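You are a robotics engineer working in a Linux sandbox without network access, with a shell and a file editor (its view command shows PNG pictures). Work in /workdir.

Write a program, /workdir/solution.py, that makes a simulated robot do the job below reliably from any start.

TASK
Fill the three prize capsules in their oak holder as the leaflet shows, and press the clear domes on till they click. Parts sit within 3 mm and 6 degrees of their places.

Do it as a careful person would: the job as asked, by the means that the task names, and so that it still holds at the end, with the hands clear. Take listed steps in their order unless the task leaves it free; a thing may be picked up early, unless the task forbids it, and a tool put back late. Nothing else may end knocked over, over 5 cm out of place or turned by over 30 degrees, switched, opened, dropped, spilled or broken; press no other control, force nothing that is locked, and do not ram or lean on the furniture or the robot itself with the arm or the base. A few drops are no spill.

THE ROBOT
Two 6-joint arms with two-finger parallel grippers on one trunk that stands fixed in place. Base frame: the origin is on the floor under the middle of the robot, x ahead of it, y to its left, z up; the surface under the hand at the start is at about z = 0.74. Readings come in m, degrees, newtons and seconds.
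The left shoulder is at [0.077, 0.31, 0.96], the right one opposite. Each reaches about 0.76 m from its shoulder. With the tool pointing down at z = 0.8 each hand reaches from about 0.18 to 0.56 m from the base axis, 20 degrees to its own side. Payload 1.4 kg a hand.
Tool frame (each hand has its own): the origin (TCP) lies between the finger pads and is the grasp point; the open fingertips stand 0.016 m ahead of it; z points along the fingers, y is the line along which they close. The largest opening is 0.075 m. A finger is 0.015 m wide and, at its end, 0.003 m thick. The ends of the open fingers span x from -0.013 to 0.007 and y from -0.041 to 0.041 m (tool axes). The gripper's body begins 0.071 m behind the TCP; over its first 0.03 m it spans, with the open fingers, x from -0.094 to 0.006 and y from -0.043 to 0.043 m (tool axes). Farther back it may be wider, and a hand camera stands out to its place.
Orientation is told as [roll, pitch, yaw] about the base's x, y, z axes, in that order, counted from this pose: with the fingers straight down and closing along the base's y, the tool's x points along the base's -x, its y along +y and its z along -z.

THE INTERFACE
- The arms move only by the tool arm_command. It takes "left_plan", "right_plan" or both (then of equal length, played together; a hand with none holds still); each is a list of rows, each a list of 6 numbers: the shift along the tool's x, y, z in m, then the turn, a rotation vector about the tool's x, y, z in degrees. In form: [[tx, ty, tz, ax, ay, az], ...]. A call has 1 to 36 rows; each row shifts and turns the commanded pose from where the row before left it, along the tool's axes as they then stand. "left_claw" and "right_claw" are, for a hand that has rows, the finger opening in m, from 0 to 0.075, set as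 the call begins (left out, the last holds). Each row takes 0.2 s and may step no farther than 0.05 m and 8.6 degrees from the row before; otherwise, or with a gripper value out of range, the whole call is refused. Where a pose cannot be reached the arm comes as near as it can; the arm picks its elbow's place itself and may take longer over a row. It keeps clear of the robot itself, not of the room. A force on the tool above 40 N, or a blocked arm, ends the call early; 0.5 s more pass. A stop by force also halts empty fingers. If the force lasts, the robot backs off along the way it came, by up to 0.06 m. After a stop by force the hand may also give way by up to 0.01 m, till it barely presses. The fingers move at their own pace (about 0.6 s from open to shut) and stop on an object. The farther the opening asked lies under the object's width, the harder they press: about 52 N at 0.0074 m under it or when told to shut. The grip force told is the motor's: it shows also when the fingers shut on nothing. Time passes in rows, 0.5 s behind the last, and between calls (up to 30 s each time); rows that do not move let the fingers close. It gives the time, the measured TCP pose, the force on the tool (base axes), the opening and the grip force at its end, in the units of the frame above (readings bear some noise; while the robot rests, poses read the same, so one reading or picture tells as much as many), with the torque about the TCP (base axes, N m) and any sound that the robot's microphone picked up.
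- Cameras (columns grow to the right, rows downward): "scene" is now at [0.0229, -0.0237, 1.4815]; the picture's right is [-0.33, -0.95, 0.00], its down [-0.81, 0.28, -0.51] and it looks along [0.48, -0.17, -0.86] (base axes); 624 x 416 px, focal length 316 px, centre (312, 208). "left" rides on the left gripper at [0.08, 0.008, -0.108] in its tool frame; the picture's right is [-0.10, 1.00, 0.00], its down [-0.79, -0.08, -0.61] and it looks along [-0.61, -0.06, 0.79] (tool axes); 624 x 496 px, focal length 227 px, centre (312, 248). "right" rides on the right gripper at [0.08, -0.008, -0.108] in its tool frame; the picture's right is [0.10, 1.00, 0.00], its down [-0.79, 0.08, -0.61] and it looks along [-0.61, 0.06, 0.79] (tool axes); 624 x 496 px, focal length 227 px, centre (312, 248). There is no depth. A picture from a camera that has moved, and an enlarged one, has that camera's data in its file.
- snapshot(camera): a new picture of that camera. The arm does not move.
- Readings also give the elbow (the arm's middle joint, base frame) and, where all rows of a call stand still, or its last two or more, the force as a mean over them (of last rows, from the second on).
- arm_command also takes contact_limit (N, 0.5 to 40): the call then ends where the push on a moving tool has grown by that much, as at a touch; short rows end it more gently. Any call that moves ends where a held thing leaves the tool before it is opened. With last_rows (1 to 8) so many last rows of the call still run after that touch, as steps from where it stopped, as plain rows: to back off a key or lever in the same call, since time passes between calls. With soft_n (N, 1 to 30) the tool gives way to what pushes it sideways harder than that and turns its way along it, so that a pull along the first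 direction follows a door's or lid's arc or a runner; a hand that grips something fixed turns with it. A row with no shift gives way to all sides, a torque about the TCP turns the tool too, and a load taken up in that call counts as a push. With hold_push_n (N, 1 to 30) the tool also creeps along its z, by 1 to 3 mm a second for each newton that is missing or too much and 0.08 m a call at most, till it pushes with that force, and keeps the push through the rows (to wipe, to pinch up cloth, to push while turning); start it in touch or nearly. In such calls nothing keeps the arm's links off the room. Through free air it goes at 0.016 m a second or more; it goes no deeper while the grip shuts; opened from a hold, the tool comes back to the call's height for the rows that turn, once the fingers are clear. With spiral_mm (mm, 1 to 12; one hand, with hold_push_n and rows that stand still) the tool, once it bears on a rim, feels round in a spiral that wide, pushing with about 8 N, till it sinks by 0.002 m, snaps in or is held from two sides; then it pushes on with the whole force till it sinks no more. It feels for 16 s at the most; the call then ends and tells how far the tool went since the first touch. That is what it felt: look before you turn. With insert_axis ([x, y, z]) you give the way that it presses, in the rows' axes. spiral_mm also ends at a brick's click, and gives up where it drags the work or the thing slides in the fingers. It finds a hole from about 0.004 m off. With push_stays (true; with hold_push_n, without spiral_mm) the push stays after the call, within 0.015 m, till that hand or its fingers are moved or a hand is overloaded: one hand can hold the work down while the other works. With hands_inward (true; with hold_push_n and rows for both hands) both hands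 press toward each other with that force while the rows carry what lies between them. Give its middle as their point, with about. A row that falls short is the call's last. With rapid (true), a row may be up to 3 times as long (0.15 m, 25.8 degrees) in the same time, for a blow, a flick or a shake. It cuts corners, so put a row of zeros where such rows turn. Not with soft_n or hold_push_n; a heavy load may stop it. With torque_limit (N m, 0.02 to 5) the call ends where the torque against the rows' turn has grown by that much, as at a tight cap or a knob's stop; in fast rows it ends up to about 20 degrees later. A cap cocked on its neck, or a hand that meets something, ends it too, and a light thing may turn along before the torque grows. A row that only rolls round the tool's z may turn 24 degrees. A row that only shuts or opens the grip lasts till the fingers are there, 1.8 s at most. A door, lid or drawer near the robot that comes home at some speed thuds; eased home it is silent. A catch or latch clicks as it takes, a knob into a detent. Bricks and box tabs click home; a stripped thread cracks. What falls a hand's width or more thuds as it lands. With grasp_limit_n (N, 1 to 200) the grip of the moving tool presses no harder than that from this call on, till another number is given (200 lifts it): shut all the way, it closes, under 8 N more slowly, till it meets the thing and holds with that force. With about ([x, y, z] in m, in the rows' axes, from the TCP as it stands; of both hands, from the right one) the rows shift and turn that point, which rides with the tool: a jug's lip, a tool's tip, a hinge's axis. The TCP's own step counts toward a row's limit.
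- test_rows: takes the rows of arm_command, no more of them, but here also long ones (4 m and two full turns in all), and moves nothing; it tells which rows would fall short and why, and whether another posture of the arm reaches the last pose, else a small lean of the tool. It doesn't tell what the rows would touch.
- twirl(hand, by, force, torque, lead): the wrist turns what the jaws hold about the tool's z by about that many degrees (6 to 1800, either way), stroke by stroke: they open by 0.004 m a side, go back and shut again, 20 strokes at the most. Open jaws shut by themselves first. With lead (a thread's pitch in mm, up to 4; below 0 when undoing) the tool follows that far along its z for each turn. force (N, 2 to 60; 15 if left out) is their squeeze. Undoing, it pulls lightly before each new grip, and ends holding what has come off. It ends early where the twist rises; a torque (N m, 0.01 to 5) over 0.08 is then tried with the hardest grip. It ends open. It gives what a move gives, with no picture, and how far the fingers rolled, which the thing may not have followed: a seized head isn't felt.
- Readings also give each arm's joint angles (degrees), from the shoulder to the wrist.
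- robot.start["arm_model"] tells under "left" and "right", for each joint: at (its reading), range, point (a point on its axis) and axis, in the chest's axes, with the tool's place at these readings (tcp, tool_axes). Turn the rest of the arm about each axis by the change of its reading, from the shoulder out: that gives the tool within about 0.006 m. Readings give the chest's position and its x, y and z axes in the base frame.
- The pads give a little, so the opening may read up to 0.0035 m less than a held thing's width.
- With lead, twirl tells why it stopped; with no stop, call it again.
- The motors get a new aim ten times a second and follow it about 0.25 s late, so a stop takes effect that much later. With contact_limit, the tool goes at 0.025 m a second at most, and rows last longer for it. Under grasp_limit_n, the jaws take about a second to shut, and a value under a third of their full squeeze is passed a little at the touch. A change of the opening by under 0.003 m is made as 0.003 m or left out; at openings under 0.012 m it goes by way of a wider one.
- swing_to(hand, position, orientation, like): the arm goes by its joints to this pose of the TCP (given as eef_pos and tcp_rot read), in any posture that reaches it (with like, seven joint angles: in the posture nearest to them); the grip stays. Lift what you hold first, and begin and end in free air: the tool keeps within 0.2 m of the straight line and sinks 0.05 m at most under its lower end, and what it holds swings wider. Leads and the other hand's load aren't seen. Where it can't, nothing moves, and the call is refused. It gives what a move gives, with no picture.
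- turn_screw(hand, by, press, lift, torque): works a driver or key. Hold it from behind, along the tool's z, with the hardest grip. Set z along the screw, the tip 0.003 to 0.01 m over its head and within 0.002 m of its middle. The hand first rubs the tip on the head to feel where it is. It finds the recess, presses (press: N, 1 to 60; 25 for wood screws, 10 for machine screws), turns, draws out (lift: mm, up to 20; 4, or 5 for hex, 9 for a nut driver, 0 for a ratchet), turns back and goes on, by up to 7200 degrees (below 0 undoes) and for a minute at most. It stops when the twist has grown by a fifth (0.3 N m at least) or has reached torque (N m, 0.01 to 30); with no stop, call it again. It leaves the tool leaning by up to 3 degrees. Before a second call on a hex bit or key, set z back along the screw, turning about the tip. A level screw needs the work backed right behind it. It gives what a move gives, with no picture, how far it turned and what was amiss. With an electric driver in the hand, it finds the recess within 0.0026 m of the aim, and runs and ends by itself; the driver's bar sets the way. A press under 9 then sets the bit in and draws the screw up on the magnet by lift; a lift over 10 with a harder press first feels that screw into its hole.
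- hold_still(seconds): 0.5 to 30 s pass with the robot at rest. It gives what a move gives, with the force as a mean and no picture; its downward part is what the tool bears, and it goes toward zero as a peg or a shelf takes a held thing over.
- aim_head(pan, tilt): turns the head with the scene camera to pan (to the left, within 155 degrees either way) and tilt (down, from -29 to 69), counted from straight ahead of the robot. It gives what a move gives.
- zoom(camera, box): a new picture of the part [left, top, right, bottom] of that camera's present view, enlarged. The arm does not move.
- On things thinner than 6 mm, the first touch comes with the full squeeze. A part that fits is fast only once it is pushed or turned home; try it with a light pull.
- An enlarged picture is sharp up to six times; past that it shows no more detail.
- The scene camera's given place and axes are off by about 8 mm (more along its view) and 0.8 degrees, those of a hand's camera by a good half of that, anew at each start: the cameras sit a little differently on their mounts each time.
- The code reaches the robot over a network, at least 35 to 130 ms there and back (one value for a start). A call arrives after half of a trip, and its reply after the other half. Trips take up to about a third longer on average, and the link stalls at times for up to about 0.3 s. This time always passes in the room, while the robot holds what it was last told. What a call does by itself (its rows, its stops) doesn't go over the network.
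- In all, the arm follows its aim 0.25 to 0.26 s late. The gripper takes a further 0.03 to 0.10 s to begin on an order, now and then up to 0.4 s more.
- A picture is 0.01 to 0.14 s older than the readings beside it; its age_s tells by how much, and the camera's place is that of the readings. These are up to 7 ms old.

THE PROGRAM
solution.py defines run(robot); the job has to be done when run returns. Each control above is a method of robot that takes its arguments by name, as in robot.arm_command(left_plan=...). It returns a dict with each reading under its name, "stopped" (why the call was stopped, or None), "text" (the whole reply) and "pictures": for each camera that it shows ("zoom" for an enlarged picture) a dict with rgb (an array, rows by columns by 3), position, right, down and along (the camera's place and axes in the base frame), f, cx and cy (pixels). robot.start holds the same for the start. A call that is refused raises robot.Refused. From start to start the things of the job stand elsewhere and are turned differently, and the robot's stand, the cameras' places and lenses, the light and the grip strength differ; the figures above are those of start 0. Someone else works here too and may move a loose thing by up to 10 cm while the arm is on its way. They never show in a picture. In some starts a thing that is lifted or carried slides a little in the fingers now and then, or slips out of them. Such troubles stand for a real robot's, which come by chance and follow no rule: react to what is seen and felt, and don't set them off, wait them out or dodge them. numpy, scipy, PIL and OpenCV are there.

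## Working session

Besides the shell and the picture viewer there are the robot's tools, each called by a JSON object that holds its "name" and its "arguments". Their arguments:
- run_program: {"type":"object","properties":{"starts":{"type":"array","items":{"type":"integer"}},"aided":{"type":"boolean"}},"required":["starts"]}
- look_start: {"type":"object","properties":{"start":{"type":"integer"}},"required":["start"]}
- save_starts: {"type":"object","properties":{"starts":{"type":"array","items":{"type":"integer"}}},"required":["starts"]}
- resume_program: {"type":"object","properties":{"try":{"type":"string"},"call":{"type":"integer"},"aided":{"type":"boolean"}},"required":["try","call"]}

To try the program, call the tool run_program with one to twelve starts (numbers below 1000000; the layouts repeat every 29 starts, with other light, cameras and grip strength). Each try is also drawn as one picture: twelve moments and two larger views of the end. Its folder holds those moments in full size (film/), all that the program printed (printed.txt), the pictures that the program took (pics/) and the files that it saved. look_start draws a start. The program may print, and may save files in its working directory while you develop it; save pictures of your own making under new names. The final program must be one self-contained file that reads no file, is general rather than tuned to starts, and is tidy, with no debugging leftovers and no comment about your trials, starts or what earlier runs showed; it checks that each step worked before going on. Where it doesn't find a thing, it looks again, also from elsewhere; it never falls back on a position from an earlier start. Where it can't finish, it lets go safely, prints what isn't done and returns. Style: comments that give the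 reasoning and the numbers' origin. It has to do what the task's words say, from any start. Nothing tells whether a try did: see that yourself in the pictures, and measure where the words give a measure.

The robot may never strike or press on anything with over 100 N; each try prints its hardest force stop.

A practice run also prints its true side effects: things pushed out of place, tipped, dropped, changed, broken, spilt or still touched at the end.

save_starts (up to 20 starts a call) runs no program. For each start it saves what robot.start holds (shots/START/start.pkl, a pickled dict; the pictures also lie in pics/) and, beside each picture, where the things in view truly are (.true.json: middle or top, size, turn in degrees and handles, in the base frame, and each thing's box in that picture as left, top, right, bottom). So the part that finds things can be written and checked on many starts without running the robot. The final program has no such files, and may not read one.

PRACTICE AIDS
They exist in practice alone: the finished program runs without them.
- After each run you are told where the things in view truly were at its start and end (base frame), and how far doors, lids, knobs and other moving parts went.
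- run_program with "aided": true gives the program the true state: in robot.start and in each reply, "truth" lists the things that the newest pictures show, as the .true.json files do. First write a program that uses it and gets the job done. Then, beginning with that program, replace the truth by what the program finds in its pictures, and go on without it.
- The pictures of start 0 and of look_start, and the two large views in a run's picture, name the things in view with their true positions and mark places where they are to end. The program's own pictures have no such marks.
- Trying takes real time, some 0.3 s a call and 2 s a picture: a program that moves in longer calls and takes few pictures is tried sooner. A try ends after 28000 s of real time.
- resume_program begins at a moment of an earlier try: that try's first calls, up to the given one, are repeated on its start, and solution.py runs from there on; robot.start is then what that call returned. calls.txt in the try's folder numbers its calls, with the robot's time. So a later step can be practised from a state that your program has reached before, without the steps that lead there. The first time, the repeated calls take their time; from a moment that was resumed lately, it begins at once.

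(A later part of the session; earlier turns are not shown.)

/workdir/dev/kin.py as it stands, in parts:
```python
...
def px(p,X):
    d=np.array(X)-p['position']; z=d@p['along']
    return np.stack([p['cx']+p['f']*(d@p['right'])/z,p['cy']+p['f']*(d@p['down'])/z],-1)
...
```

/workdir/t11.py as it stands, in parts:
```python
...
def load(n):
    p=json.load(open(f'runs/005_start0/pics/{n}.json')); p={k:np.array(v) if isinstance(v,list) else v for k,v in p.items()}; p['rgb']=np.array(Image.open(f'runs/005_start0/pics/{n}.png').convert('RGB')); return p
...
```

View /workdir/tmp/m.png

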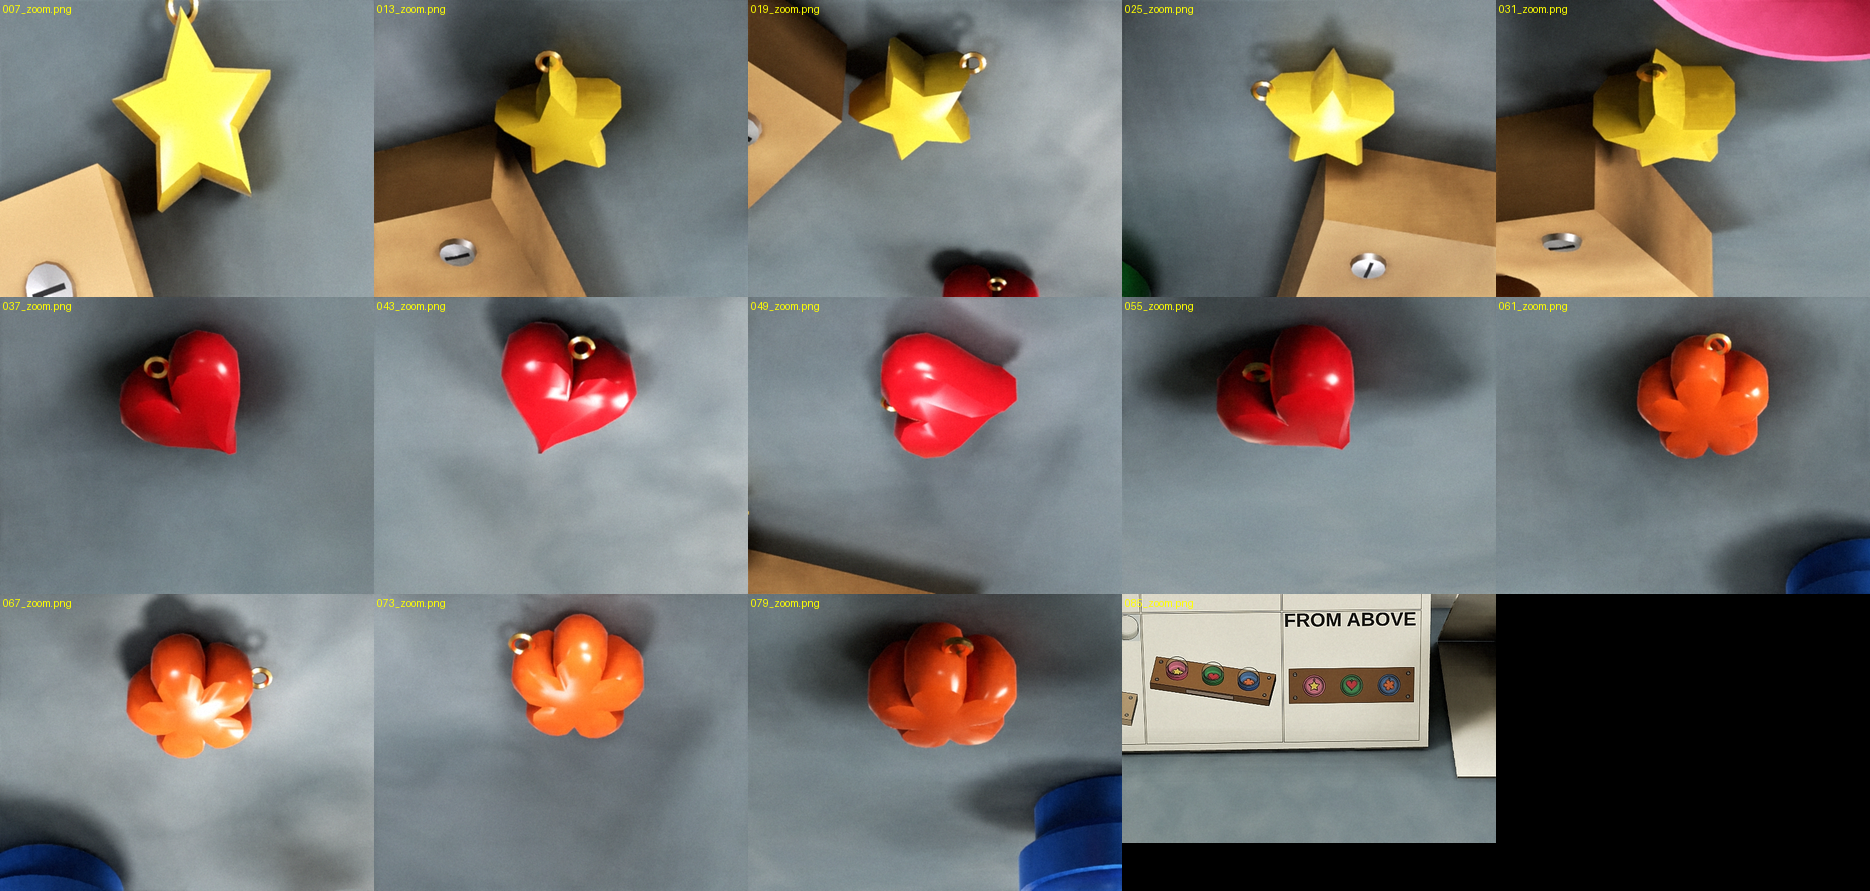

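```bash
cd /workdir; cat > dev/ex4.py <<'E'
def run(robot):
    s=robot.start; LOG={}
    for h in('left','right'): robot.swing_to(hand=h,position=[.22,.52 if h=='left' else -.52,1.0],orientation=[0,0,0])
    robot.aim_head(pan=0,tilt=58); robot.hold_still(seconds=.5)
    r=robot.snapshot(camera='scene'); p=r['pictures']['scene']; LOG['wide']=p; LOG['truth']=r['truth']
    def z(c,f):
        w=312*p['f']/f; b=[c[0]-w,c[1]-w*2/3,c[0]+w,c[1]+w*2/3]
        return robot.zoom(camera='scene',box=[float(x) for x in b])['pictures']['zoom']
    c=px(p,[.45,0,.75]); w=300*p['f']/820
    LOG['tiles']=[z(c+[-w,0],820),z(c+[w,0],820)]
    LOG['close']=[(t,z(px(p,t['centre']),6*p['f'])) for t in r['truth'] if 'dome' in t['name'] or ('charm' in t['name'] and 'butter' not in t['name'])]
    LOG['holder']=z(px(p,[.485,0,.755]),1100)
    pickle.dump(LOG,open('log.pkl','wb'))
E
cat dev/kin.py dev/ex4.py > solution.py
```

```text
(no output)
```

{"name": "run_program", "arguments": {"starts": [29,30,31,32,33,34,35,36,37,38,39,40], "aided": true}}

```text
start 29: the program ran to its end; ended at 6 s after 14 calls; force stops 0; side effects: none; picture: runs/008_start29/film.png
truly, at the start (base frame, m): capsule cup middle [0.637, 0.135, 0.754], turned -1.0 degrees; puffy star charm middle [0.46, -0.048, 0.746], turned -119.0 degrees; capsule cup middle [0.448, 0.219, 0.754], turned 127.0 degrees; puffy heart charm middle [0.39, 0.09, 0.746], turned 45.0 degrees; capsule cup middle [0.554, 0.163, 0.754], turned -105.0 degrees; puffy flower charm middle [0.524, 0.231, 0.746], turned -58.0 degrees; capsule dome middle [0.516, -0.4, 0.754], turned -139.0 degrees; capsule dome middle [0.659, -0.34, 0.754], turned -102.0 degrees; capsule dome middle [0.326, -0.2, 0.754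], turned -52.0 degrees; gumball bead middle [0.475, 0.445, 0.764], turned -90.0 degrees; gumball bead middle [0.475, 0.495, 0.764], turned -90.0 degrees; gumball bead middle [0.475, 0.395, 0.764], turned -90.0 degrees; bead rest middle [0.475, 0.445, 0.747], turned -90.0 degrees; dispenser tube middle [0.555, 0.345, 0.781], turned -90.0 degrees; dispenser lid middle [0.555, 0.42, 0.746], turned -90.0 degrees; catch cup middle [0.555, 0.495, 0.749], turned -90.0 degrees
truly, at the end (base frame, m): capsule cup middle [0.637, 0.135, 0.754], turned -1.0 degrees; puffy star charm middle [0.46, -0.048, 0.746], turned -119.0 degrees; capsule cup middle [0.448, 0.219, 0.754], turned 127.0 degrees; puffy heart charm middle [0.39, 0.09, 0.746], turned 45.0 degrees; capsule cup middle [0.554, 0.163, 0.754], turned -105.0 degrees; puffy flower charm middle [0.524, 0.231, 0.746], turned -58.0 degrees; capsule dome middle [0.516, -0.4, 0.754], turned -139.0 degrees; capsule dome middle [0.659, -0.34, 0.754], turned -102.0 degrees; capsule dome middle [0.326, -0.2, 0.754], turned -52.0 degrees; gumball bead middle [0.475, 0.495, 0.764], turned -90.0 degrees; gumball bead middle [0.475, 0.445, 0.764], turned -90.0 degrees; bead rest middle [0.475, 0.445, 0.747], turned -90.0 degrees; gumball bead middle [0.475, 0.395, 0.764], turned -90.0 degrees; catch cup middle [0.555, 0.495, 0.749], turned -90.0 degrees; dispenser lid middle [0.555, 0.42, 0.746], turned -90.0 degrees; dispenser tube middle [0.555, 0.345, 0.781], turned -90.0 degrees

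start 30: the program ran to its end; ended at 7 s after 14 calls; force stops 0; side effects: none; picture: runs/008_start30/film.png
truly, at the start (base frame, m): capsule cup middle [0.278, 0.215, 0.754], turned 48.0 degrees; puffy star charm middle [0.59, 0.282, 0.746], turned 76.0 degrees; capsule cup middle [0.422, 0.224, 0.754], turned 36.0 degrees; puffy heart charm middle [0.385, -0.135, 0.746], turned 124.0 degrees; capsule cup middle [0.571, 0.404, 0.754], turned -153.0 degrees; puffy flower charm middle [0.473, 0.36, 0.746], turned 7.0 degrees; capsule dome middle [0.339, 0.066, 0.754], turned 111.0 degrees; capsule dome middle [0.563, -0.272, 0.754], turned -7.0 degrees; capsule dome middle [0.538, -0.083, 0.754], turned -39.0 degrees; gumball bead middle [0.425, 0.495, 0.764], turned -90.0 degrees; dispenser tube middle [0.505, 0.445, 0.781], turned -90.0 degrees; puffy butterfly charm middle [0.551, 0.04, 0.746], turned -78.0 degrees; gumball bead middle [0.425, 0.545, 0.764], turned -90.0 degrees; bead rest middle [0.425, 0.545, 0.747], turned -90.0 degrees; dispenser lid middle [0.505, 0.52, 0.746], turned -90.0 degrees; gumball bead middle [0.425, 0.595, 0.764], turned -90.0 degrees
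truly, at the end (base frame, m): capsule cup middle [0.278, 0.215, 0.754], turned 48.0 degrees; puffy star charm middle [0.59, 0.282, 0.746], turned 76.0 degrees; capsule cup middle [0.422, 0.224, 0.754], turned 36.0 degrees; puffy heart charm middle [0.385, -0.135, 0.746], turned 124.0 degrees; capsule cup middle [0.571, 0.404, 0.754], turned -153.0 degrees; puffy flower charm middle [0.473, 0.36, 0.746], turned 7.0 degrees; capsule dome middle [0.339, 0.066, 0.754], turned 111.0 degrees; capsule dome middle [0.563, -0.272, 0.754], turned -7.0 degrees; capsule dome middle [0.538, -0.083, 0.754], turned -39.0 degrees; gumball bead middle [0.425, 0.545, 0.764], turned -90.0 degrees; gumball bead middle [0.425, 0.495, 0.764], turned -90.0 degrees; gumball bead middle [0.425, 0.595, 0.764], turned -90.0 degrees; bead rest middle [0.425, 0.545, 0.747], turned -90.0 degrees; dispenser tube middle [0.505, 0.445, 0.781], turned -90.0 degrees; dispenser lid middle [0.505, 0.52, 0.746], turned -90.0 degrees; catch cup middle [0.505, 0.595, 0.749], turned -90.0 degrees

start 31: the program ran to its end; ended at 7 s after 13 calls; force stops 0; side effects: none; picture: runs/008_start31/film.png
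truly, at the start (base frame, m): capsule cup middle [0.48, 0.258, 0.754], turned -154.0 degrees; capsule cup middle [0.425, 0.371, 0.754], turned -136.0 degrees; puffy heart charm middle [0.375, 0.146, 0.746], turned 9.0 degrees; capsule cup middle [0.64, 0.143, 0.754], turned -78.0 degrees; puffy flower charm middle [0.385, -0.111, 0.746], turned -123.0 degrees; capsule dome middle [0.542, -0.018, 0.754], turned -100.0 degrees; capsule dome middle [0.375, -0.225, 0.754], turned 42.0 degrees; capsule dome middle [0.519, -0.107, 0.754], turned -122.0 degrees; dispenser tube middle [0.505, 0.445, 0.781], turned -90.0 degrees; gumball bead middle [0.425, 0.495, 0.764], turned -90.0 degrees; puffy butterfly charm middle [0.551, 0.04, 0.746], turned -78.0 degrees; gumball bead middle [0.425, 0.545, 0.764], turned -90.0 degrees; bead rest middle [0.425, 0.545, 0.747], turned -90.0 degrees; dispenser lid middle [0.505, 0.52, 0.746], turned -90.0 degrees; gumball bead middle [0.425, 0.595, 0.764], turned -90.0 degrees
truly, at the end (base frame, m): capsule cup middle [0.48, 0.258, 0.754], turned -154.0 degrees; puffy star charm middle [0.542, 0.088, 0.746], turned -23.0 degrees; capsule cup middle [0.425, 0.371, 0.754], turned -136.0 degrees; puffy heart charm middle [0.375, 0.146, 0.746], turned 9.0 degrees; capsule cup middle [0.64, 0.143, 0.754], turned -78.0 degrees; puffy flower charm middle [0.385, -0.111, 0.746], turned -123.0 degrees; capsule dome middle [0.542, -0.018, 0.754], turned -100.0 degrees; capsule dome middle [0.375, -0.225, 0.754], turned 42.0 degrees; capsule dome middle [0.519, -0.107, 0.754], turned -122.0 degrees; gumball bead middle [0.425, 0.495, 0.764], turned -90.0 degrees; gumball bead middle [0.425, 0.545, 0.764], turned -90.0 degrees; gumball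 bead middle [0.425, 0.595, 0.764], turned -90.0 degrees; bead rest middle [0.425, 0.545, 0.747], turned -90.0 degrees; dispenser tube middle [0.505, 0.445, 0.781], turned -90.0 degrees; dispenser lid middle [0.505, 0.52, 0.746], turned -90.0 degrees; catch cup middle [0.505, 0.595, 0.749], turned -90.0 degrees

start 32: the program ran to its end; ended at 6 s after 14 calls; force stops 0; side effects: none; picture: runs/008_start32/film.png
truly, at the start (base frame, m): capsule cup middle [0.342, 0.296, 0.754], turned -42.0 degrees; puffy star charm middle [0.531, -0.028, 0.746], turned 28.0 degrees; capsule cup middle [0.454, 0.291, 0.754], turned 119.0 degrees; puffy heart charm middle [0.357, 0.004, 0.746], turned 118.0 degrees; capsule cup middle [0.535, 0.244, 0.754], turned 60.0 degrees; puffy flower charm middle [0.34, 0.089, 0.746], turned 54.0 degrees; capsule dome middle [0.566, 0.118, 0.754], turned -143.0 degrees; capsule dome middle [0.502, -0.204, 0.754], turned 42.0 degrees; capsule dome middle [0.521, -0.094, 0.754], turned 71.0 degrees; dispenser tube middle [0.505, 0.445, 0.781], turned -90.0 degrees; gumball bead middle [0.425, 0.495, 0.764], turned -90.0 degrees; gumball bead middle [0.425, 0.545, 0.764], turned -90.0 degrees; puffy butterfly charm middle [0.551, 0.04, 0.746], turned -78.0 degrees; bead rest middle [0.425, 0.545, 0.747], turned -90.0 degrees; dispenser lid middle [0.505, 0.52, 0.746], turned -90.0 degrees; gumball bead middle [0.425, 0.595, 0.764], turned -90.0 degrees
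truly, at the end (base frame, m): capsule cup middle [0.342, 0.296, 0.754], turned -42.0 degrees; puffy star charm middle [0.531, -0.028, 0.746], turned 28.0 degrees; capsule cup middle [0.454, 0.291, 0.754], turned 119.0 degrees; puffy heart charm middle [0.357, 0.004, 0.746], turned 118.0 degrees; capsule cup middle [0.535, 0.244, 0.754], turned 60.0 degrees; puffy flower charm middle [0.34, 0.089, 0.746], turned 54.0 degrees; capsule dome middle [0.566, 0.118, 0.754], turned -143.0 degrees; capsule dome middle [0.502, -0.204, 0.754], turned 42.0 degrees; capsule dome middle [0.521, -0.094, 0.754], turned 71.0 degrees; gumball bead middle [0.425, 0.495, 0.764], turned -90.0 degrees; gumball bead middle [0.425, 0.545, 0.764], turned -90.0 degrees; gumball bead middle [0.425, 0.595, 0.764], turned -90.0 degrees; bead rest middle [0.425, 0.545, 0.747], turned -90.0 degrees; dispenser tube middle [0.505, 0.445, 0.781], turned -90.0 degrees; dispenser lid middle [0.505, 0.52, 0.746], turned -90.0 degrees; catch cup middle [0.505, 0.595, 0.749], turned -90.0 degrees

start 33: the program ran to its end; ended at 5 s after 14 calls; force stops 0; side effects: none; picture: runs/008_start33/film.png
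truly, at the start (base frame, m): capsule cup middle [0.604, 0.35, 0.754], turned -121.0 degrees; puffy star charm middle [0.51, 0.069, 0.746], turned 163.0 degrees; capsule cup middle [0.399, 0.083, 0.754], turned -143.0 degrees; puffy heart charm middle [0.518, 0.133, 0.746], turned -27.0 degrees; capsule cup middle [0.479, 0.193, 0.754], turned -102.0 degrees; puffy flower charm middle [0.486, 0.263, 0.746], turned -54.0 degrees; capsule dome middle [0.529, -0.295, 0.754], turned 88.0 degrees; capsule dome middle [0.44, -0.161, 0.754], turned 103.0 degrees; capsule dome middle [0.372, -0.073, 0.754], turned -111.0 degrees; gumball bead middle [0.425, 0.495, 0.764], turned -90.0 degrees; gumball bead middle [0.425, 0.445, 0.764], turned -90.0 degrees; gumball bead middle [0.425, 0.545, 0.764], turned -90.0 degrees; bead rest middle [0.425, 0.495, 0.747], turned -90.0 degrees; dispenser tube middle [0.505, 0.395, 0.781], turned -90.0 degrees; dispenser lid middle [0.505, 0.47, 0.746], turned -90.0 degrees; catch cup middle [0.505, 0.545, 0.749], turned -90.0 degrees
truly, at the end (base frame, m): capsule cup middle [0.604, 0.35, 0.754], turned -121.0 degrees; puffy star charm middle [0.51, 0.069, 0.746], turned 163.0 degrees; capsule cup middle [0.399, 0.083, 0.754], turned -143.0 degrees; puffy heart charm middle [0.518, 0.133, 0.746], turned -27.0 degrees; capsule cup middle [0.479, 0.193, 0.754], turned -102.0 degrees; puffy flower charm middle [0.486, 0.263, 0.746], turned -54.0 degrees; capsule dome middle [0.529, -0.295, 0.754], turned 88.0 degrees; capsule dome middle [0.44, -0.161, 0.754], turned 103.0 degrees; capsule dome middle [0.372, -0.073, 0.754], turned -111.0 degrees; gumball bead middle [0.425, 0.495, 0.764], turned -90.0 degrees; gumball bead middle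 [0.425, 0.545, 0.764], turned -90.0 degrees; gumball bead middle [0.425, 0.445, 0.764], turned -90.0 degrees; bead rest middle [0.425, 0.495, 0.747], turned -90.0 degrees; dispenser tube middle [0.505, 0.395, 0.781], turned -90.0 degrees; dispenser lid middle [0.505, 0.47, 0.746], turned -90.0 degrees; catch cup middle [0.505, 0.545, 0.749], turned -90.0 degrees

start 34: the program ran to its end; ended at 6 s after 13 calls; force stops 0; side effects: none; picture: runs/008_start34/film.png
truly, at the start (base frame, m): capsule cup middle [0.536, 0.311, 0.754], turned -22.0 degrees; puffy star charm middle [0.686, 0.099, 0.746], turned -76.0 degrees; capsule cup middle [0.395, 0.297, 0.754], turned -25.0 degrees; puffy heart charm middle [0.433, 0.109, 0.746], turned -69.0 degrees; capsule cup middle [0.493, 0.233, 0.754], turned -109.0 degrees; puffy flower charm middle [0.651, -0.13, 0.746], turned -22.0 degrees; capsule dome middle [0.576, 0.116, 0.754], turned 47.0 degrees; capsule dome middle [0.555, -0.151, 0.754], turned 55.0 degrees; capsule dome middle [0.542, -0.273, 0.754], turned 81.0 degrees; dispenser tube middle [0.555, 0.445, 0.781], turned -90.0 degrees; gumball bead middle [0.475, 0.495, 0.764], turned -90.0 degrees; gumball bead middle [0.475, 0.545, 0.764], turned -90.0 degrees; bead rest middle [0.475, 0.545, 0.747], turned -90.0 degrees; puffy butterfly charm middle [0.601, 0.04, 0.746], turned -78.0 degrees; dispenser lid middle [0.555, 0.52, 0.746], turned -90.0 degrees; gumball bead middle [0.475, 0.595, 0.764], turned -90.0 degrees
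truly, at the end (base frame, m): capsule cup middle [0.536, 0.311, 0.754], turned -22.0 degrees; puffy star charm middle [0.686, 0.099, 0.746], turned -76.0 degrees; capsule cup middle [0.395, 0.297, 0.754], turned -25.0 degrees; puffy heart charm middle [0.433, 0.109, 0.746], turned -69.0 degrees; capsule cup middle [0.493, 0.233, 0.754], turned -109.0 degrees; puffy flower charm middle [0.651, -0.13, 0.746], turned -22.0 degrees; capsule dome middle [0.576, 0.116, 0.754], turned 47.0 degrees; capsule dome middle [0.555, -0.151, 0.754], turned 55.0 degrees; capsule dome middle [0.542, -0.273, 0.754], turned 81.0 degrees; gumball bead middle [0.475, 0.495, 0.764], turned -90.0 degrees; gumball bead middle [0.475, 0.545, 0.764], turned -90.0 degrees; gumball bead middle [0.475, 0.595, 0.764], turned -90.0 degrees; bead rest middle [0.475, 0.545, 0.747], turned -90.0 degrees; dispenser tube middle [0.555, 0.445, 0.781], turned -90.0 degrees; dispenser lid middle [0.555, 0.52, 0.746], turned -90.0 degrees; catch cup middle [0.555, 0.595, 0.749], turned -90.0 degrees

start 35: the program ran to its end; ended at 6 s after 14 calls; force stops 0; side effects: none; picture: runs/008_start35/film.png
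truly, at the start (base frame, m): capsule cup middle [0.496, 0.247, 0.754], turned 168.0 degrees; puffy star charm middle [0.38, 0.254, 0.746], turned -1.0 degrees; capsule cup middle [0.552, 0.127, 0.754], turned 0.0 degrees; puffy heart charm middle [0.416, 0.362, 0.746], turned -49.0 degrees; capsule cup middle [0.596, 0.229, 0.754], turned -60.0 degrees; puffy flower charm middle [0.526, -0.09, 0.746], turned 50.0 degrees; capsule dome middle [0.439, -0.178, 0.754], turned 125.0 degrees; capsule dome middle [0.558, -0.177, 0.754], turned 71.0 degrees; capsule dome middle [0.431, -0.273, 0.754], turned 4.0 degrees; puffy butterfly charm middle [0.551, 0.04, 0.746], turned -78.0 degrees; dispenser tube middle [0.505, 0.445, 0.781], turned -90.0 degrees; gumball bead middle [0.425, 0.495, 0.764], turned -90.0 degrees
truly, at the end (base frame, m): capsule cup middle [0.496, 0.247, 0.754], turned 168.0 degrees; puffy star charm middle [0.38, 0.254, 0.746], turned -1.0 degrees; capsule cup middle [0.552, 0.127, 0.754], turned 0.0 degrees; puffy heart charm middle [0.416, 0.362, 0.746], turned -49.0 degrees; capsule cup middle [0.596, 0.229, 0.754], turned -60.0 degrees; puffy flower charm middle [0.526, -0.09, 0.746], turned 50.0 degrees; capsule dome middle [0.439, -0.178, 0.754], turned 125.0 degrees; capsule dome middle [0.558, -0.177, 0.754], turned 71.0 degrees; capsule dome middle [0.431, -0.273, 0.754], turned 4.0 degrees; gumball bead middle [0.425, 0.545, 0.764], turned -90.0 degrees; gumball bead middle [0.425, 0.495, 0.764], turned -90.0 degrees; gumball bead middle [0.425, 0.595, 0.764], turned -90.0 degrees; bead rest middle [0.425, 0.545, 0.747], turned -90.0 degrees; dispenser tube middle [0.505, 0.445, 0.781], turned -90.0 degrees; dispenser lid middle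 [0.505, 0.52, 0.746], turned -90.0 degrees; catch cup middle [0.505, 0.595, 0.749], turned -90.0 degrees

start 36: the program ran to its end; ended at 7 s after 14 calls; force stops 0; side effects: none; picture: runs/008_start36/film.png
truly, at the start (base frame, m): capsule cup middle [0.52, 0.079, 0.754], turned 38.0 degrees; puffy star charm middle [0.505, -0.241, 0.746], turned 42.0 degrees; capsule cup middle [0.599, -0.001, 0.754], turned 79.0 degrees; puffy heart charm middle [0.516, 0.159, 0.746], turned 115.0 degrees; capsule cup middle [0.321, 0.107, 0.754], turned 57.0 degrees; puffy flower charm middle [0.381, -0.13, 0.746], turned -40.0 degrees; capsule dome middle [0.612, -0.192, 0.754], turned 140.0 degrees; capsule dome middle [0.605, -0.296, 0.754], turned 110.0 degrees; capsule dome middle [0.402, -0.403, 0.754], turned 71.0 degrees; puffy butterfly charm middle [0.551, -0.06, 0.746], turned -78.0 degrees; dispenser tube middle [0.505, 0.345, 0.781], turned -90.0 degrees; gumball bead middle [0.425, 0.395, 0.764], turned -90.0 degrees; gumball bead middle [0.425, 0.445, 0.764], turned -90.0 degrees; bead rest middle [0.425, 0.445, 0.747], turned -90.0 degrees; dispenser lid middle [0.505, 0.42, 0.746], turned -90.0 degrees
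truly, at the end (base frame, m): capsule cup middle [0.52, 0.079, 0.754], turned 38.0 degrees; puffy star charm middle [0.505, -0.241, 0.746], turned 42.0 degrees; capsule cup middle [0.599, -0.001, 0.754], turned 79.0 degrees; puffy heart charm middle [0.516, 0.159, 0.746], turned 115.0 degrees; capsule cup middle [0.321, 0.107, 0.754], turned 57.0 degrees; puffy flower charm middle [0.381, -0.13, 0.746], turned -40.0 degrees; capsule dome middle [0.612, -0.192, 0.754], turned 140.0 degrees; capsule dome middle [0.605, -0.296, 0.754], turned 110.0 degrees; capsule dome middle [0.402, -0.403, 0.754], turned 71.0 degrees; gumball bead middle [0.425, 0.495, 0.764], turned -90.0 degrees; gumball bead middle [0.425, 0.445, 0.764], turned -90.0 degrees; bead rest middle [0.425, 0.445, 0.747], turned -90.0 degrees; gumball bead middle [0.425, 0.395, 0.764], turned -90.0 degrees; catch cup middle [0.505, 0.495, 0.749], turned -90.0 degrees; dispenser lid middle [0.505, 0.42, 0.746], turned -90.0 degrees; dispenser tube middle [0.505, 0.345, 0.781], turned -90.0 degrees

start 37: the program ran to its end; ended at 6 s after 14 calls; force stops 0; side effects: none; picture: runs/008_start37/film.png
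truly, at the start (base frame, m): capsule cup middle [0.423, 0.043, 0.754], turned -169.0 degrees; puffy star charm middle [0.446, -0.208, 0.746], turned -53.0 degrees; capsule cup middle [0.367, 0.173, 0.754], turned 110.0 degrees; puffy heart charm middle [0.636, -0.005, 0.746], turned -90.0 degrees; capsule cup middle [0.572, 0.208, 0.754], turned -55.0 degrees; puffy flower charm middle [0.52, 0.141, 0.746], turned -36.0 degrees; capsule dome middle [0.456, -0.268, 0.754], turned 66.0 degrees; capsule dome middle [0.623, -0.394, 0.754], turned 155.0 degrees; capsule dome middle [0.427, -0.089, 0.754], turned 51.0 degrees; dispenser tube middle [0.555, 0.345, 0.781], turned -90.0 degrees; gumball bead middle [0.475, 0.395, 0.764], turned -90.0 degrees; puffy butterfly charm middle [0.601, -0.06, 0.746], turned -78.0 degrees; gumball bead middle [0.475, 0.445, 0.764], turned -90.0 degrees; bead rest middle [0.475, 0.445, 0.747], turned -90.0 degrees; dispenser lid middle [0.555, 0.42, 0.746], turned -90.0 degrees; gumball bead middle [0.475, 0.495, 0.764], turned -90.0 degrees
truly, at the end (base frame, m): capsule cup middle [0.423, 0.043, 0.754], turned -169.0 degrees; puffy star charm middle [0.446, -0.208, 0.746], turned -53.0 degrees; capsule cup middle [0.367, 0.173, 0.754], turned 110.0 degrees; puffy heart charm middle [0.636, -0.005, 0.746], turned -90.0 degrees; capsule cup middle [0.572, 0.208, 0.754], turned -55.0 degrees; puffy flower charm middle [0.52, 0.141, 0.746], turned -36.0 degrees; capsule dome middle [0.456, -0.268, 0.754], turned 66.0 degrees; capsule dome middle [0.623, -0.394, 0.754], turned 155.0 degrees; capsule dome middle [0.427, -0.089, 0.754], turned 51.0 degrees; gumball bead middle [0.475, 0.495, 0.764], turned -90.0 degrees; gumball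 bead middle [0.475, 0.445, 0.764], turned -90.0 degrees; bead rest middle [0.475, 0.445, 0.747], turned -90.0 degrees; gumball bead middle [0.475, 0.395, 0.764], turned -90.0 degrees; catch cup middle [0.555, 0.495, 0.749], turned -90.0 degrees; dispenser lid middle [0.555, 0.42, 0.746], turned -90.0 degrees; dispenser tube middle [0.555, 0.345, 0.781], turned -90.0 degrees

start 38: the program ran to its end; ended at 5 s after 14 calls; force stops 0; side effects: none; picture: runs/008_start38/film.png
truly, at the start (base frame, m): capsule cup middle [0.37, 0.144, 0.754], turned -18.0 degrees; puffy star charm middle [0.585, 0.124, 0.746], turned 17.0 degrees; capsule cup middle [0.515, 0.2, 0.754], turned -42.0 degrees; puffy heart charm middle [0.414, -0.015, 0.746], turned 159.0 degrees; capsule cup middle [0.589, 0.37, 0.754], turned 12.0 degrees; puffy flower charm middle [0.631, -0.036, 0.746], turned 149.0 degrees; capsule dome middle [0.503, -0.216, 0.754], turned 133.0 degrees; capsule dome middle [0.61, 0.039, 0.754], turned 142.0 degrees; capsule dome middle [0.397, -0.119, 0.754], turned -133.0 degrees; puffy butterfly charm middle [0.551, -0.01, 0.746], turned -78.0 degrees; dispenser tube middle [0.505, 0.395, 0.781], turned -90.0 degrees; gumball bead middle [0.425, 0.445, 0.764], turned -90.0 degrees; gumball bead middle [0.425, 0.495, 0.764], turned -90.0 degrees; bead rest middle [0.425, 0.495, 0.747], turned -90.0 degrees; dispenser lid middle [0.505, 0.47, 0.746], turned -90.0 degrees
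truly, at the end (base frame, m): capsule cup middle [0.37, 0.144, 0.754], turned -18.0 degrees; puffy star charm middle [0.585, 0.124, 0.746], turned 17.0 degrees; capsule cup middle [0.515, 0.2, 0.754], turned -42.0 degrees; puffy heart charm middle [0.414, -0.015, 0.746], turned 159.0 degrees; capsule cup middle [0.589, 0.37, 0.754], turned 12.0 degrees; puffy flower charm middle [0.631, -0.036, 0.746], turned 149.0 degrees; capsule dome middle [0.503, -0.216, 0.754], turned 133.0 degrees; capsule dome middle [0.61, 0.039, 0.754], turned 142.0 degrees; capsule dome middle [0.397, -0.119, 0.754], turned -133.0 degrees; gumball bead middle [0.425, 0.545, 0.764], turned -90.0 degrees; gumball bead middle [0.425, 0.495, 0.764], turned -90.0 degrees; gumball bead middle [0.425, 0.445, 0.764], turned -90.0 degrees; bead rest middle [0.425, 0.495, 0.747], turned -90.0 degrees; dispenser tube middle [0.505, 0.395, 0.781], turned -90.0 degrees; catch cup middle [0.505, 0.545, 0.749], turned -90.0 degrees; dispenser lid middle [0.505, 0.47, 0.746], turned -90.0 degrees

start 39: the program ran to its end; ended at 5 s after 14 calls; force stops 0; side effects: none; picture: runs/008_start39/film.png
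truly, at the start (base frame, m): capsule cup middle [0.578, 0.283, 0.754], turned -81.0 degrees; puffy star charm middle [0.36, 0.31, 0.746], turned -13.0 degrees; capsule cup middle [0.651, -0.001, 0.754], turned -21.0 degrees; puffy heart charm middle [0.669, 0.188, 0.746], turned 7.0 degrees; capsule cup middle [0.542, 0.387, 0.754], turned -171.0 degrees; puffy flower charm middle [0.382, 0.16, 0.746], turned -77.0 degrees; capsule dome middle [0.432, -0.133, 0.754], turned -168.0 degrees; capsule dome middle [0.511, -0.074, 0.754], turned 86.0 degrees; capsule dome middle [0.578, -0.104, 0.754], turned 74.0 degrees; puffy butterfly charm middle [0.601, 0.09, 0.746], turned -78.0 degrees; dispenser tube middle [0.555, 0.495, 0.781], turned -90.0 degrees; gumball bead middle [0.475, 0.545, 0.764], turned -90.0 degrees; gumball bead middle [0.475, 0.595, 0.764], turned -90.0 degrees; bead rest middle [0.475, 0.595, 0.747], turned -90.0 degrees
truly, at the end (base frame, m): capsule cup middle [0.578, 0.283, 0.754], turned -81.0 degrees; puffy star charm middle [0.36, 0.31, 0.746], turned -13.0 degrees; capsule cup middle [0.651, -0.001, 0.754], turned -21.0 degrees; puffy heart charm middle [0.669, 0.188, 0.746], turned 7.0 degrees; capsule cup middle [0.542, 0.387, 0.754], turned -171.0 degrees; puffy flower charm middle [0.382, 0.16, 0.746], turned -77.0 degrees; capsule dome middle [0.432, -0.133, 0.754], turned -168.0 degrees; capsule dome middle [0.511, -0.074, 0.754], turned 86.0 degrees; capsule dome middle [0.578, -0.104, 0.754], turned 74.0 degrees; gumball bead middle [0.475, 0.545, 0.764], turned -90.0 degrees; gumball bead middle [0.475, 0.595, 0.764], turned -90.0 degrees; bead rest middle [0.475, 0.595, 0.747], turned -90.0 degrees; gumball bead middle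 [0.475, 0.645, 0.764], turned -90.0 degrees; dispenser tube middle [0.555, 0.495, 0.781], turned -90.0 degrees; dispenser lid middle [0.555, 0.57, 0.746], turned -90.0 degrees; catch cup middle [0.555, 0.645, 0.749], turned -90.0 degrees

start 40: the program ran to its end; ended at 7 s after 14 calls; force stops 0; side effects: none; picture: runs/008_start40/film.png
truly, at the start (base frame, m): capsule cup middle [0.562, 0.152, 0.754], turned -134.0 degrees; puffy star charm middle [0.602, -0.361, 0.746], turned -51.0 degrees; capsule cup middle [0.325, -0.101, 0.754], turned -96.0 degrees; puffy heart charm middle [0.498, -0.336, 0.746], turned -135.0 degrees; capsule cup middle [0.579, 0.276, 0.754], turned -173.0 degrees; puffy flower charm middle [0.52, 0.07, 0.746], turned 125.0 degrees; capsule dome middle [0.59, 0.052, 0.754], turned -109.0 degrees; capsule dome middle [0.594, -0.424, 0.754], turned -154.0 degrees; capsule dome middle [0.455, -0.266, 0.754], turned 16.0 degrees; dispenser tube middle [0.505, 0.295, 0.781], turned -90.0 degrees; gumball bead middle [0.425, 0.345, 0.764], turned -90.0 degrees; gumball bead middle [0.425, 0.395, 0.764], turned -90.0 degrees; bead rest middle [0.425, 0.395, 0.747], turned -90.0 degrees; dispenser lid middle [0.505, 0.37, 0.746], turned -90.0 degrees; gumball bead middle [0.425, 0.445, 0.764], turned -90.0 degrees; puffy butterfly charm middle [0.551, -0.11, 0.746], turned -78.0 degrees
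truly, at the end (base frame, m): capsule cup middle [0.562, 0.152, 0.754], turned -134.0 degrees; puffy star charm middle [0.602, -0.361, 0.746], turned -51.0 degrees; capsule cup middle [0.325, -0.101, 0.754], turned -96.0 degrees; puffy heart charm middle [0.498, -0.336, 0.746], turned -135.0 degrees; capsule cup middle [0.579, 0.276, 0.754], turned -173.0 degrees; puffy flower charm middle [0.52, 0.07, 0.746], turned 125.0 degrees; capsule dome middle [0.59, 0.052, 0.754], turned -109.0 degrees; capsule dome middle [0.594, -0.424, 0.754], turned -154.0 degrees; capsule dome middle [0.455, -0.266, 0.754], turned 16.0 degrees; gumball bead middle [0.425, 0.445, 0.764], turned -90.0 degrees; gumball bead middle [0.425, 0.395, 0.764], turned -90.0 degrees; bead rest middle [0.425, 0.395, 0.747], turned -90.0 degrees; gumball bead middle [0.425, 0.345, 0.764], turned -90.0 degrees; catch cup middle [0.505, 0.445, 0.749], turned -90.0 degrees; dispenser lid middle [0.505, 0.37, 0.746], turned -90.0 degrees; dispenser tube middle [0.505, 0.295, 0.781], turned -90.0 degrees
```

```bash
cd /workdir; cat > t12.py <<'E'
from dev.vis0 import *
rows=[]
for s in (29,30,31,33,34,38):
    L=pickle.load(open(f'runs/008_start{s}/log.pkl','rb'))
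    rows.append(np.hstack([t['rgb'] for t in L['tiles']]))
    print([(t['f'],t['cx'],t['cy']) for t in L['tiles']],L['wide']['f'])
Image.fromarray(np.vstack([np.hstack(rows[i:i+2]) for i in (0,2,4)])).resize((1872,936),Image.LANCZOS).save('tmp/m.png')
E
python3 t12.py
```

```text
[(819.6, 612.1, 177.4), (819.6, 12.5, 177.4)] 319.2
[(819.8, 612.0, 178.4), (819.8, 12.2, 178.4)] 267.4
[(820.3, 612.2, 178.0), (819.9, 12.1, 178.0)] 243.3
[(819.9, 612.0, 178.5), (820.1, 12.1, 178.5)] 293.5
[(820.2, 612.1, 178.1), (820.2, 12.2, 178.1)] 268.5
[(819.9, 611.1, 178.4), (819.9, 11.0, 178.4)] 306.1
```

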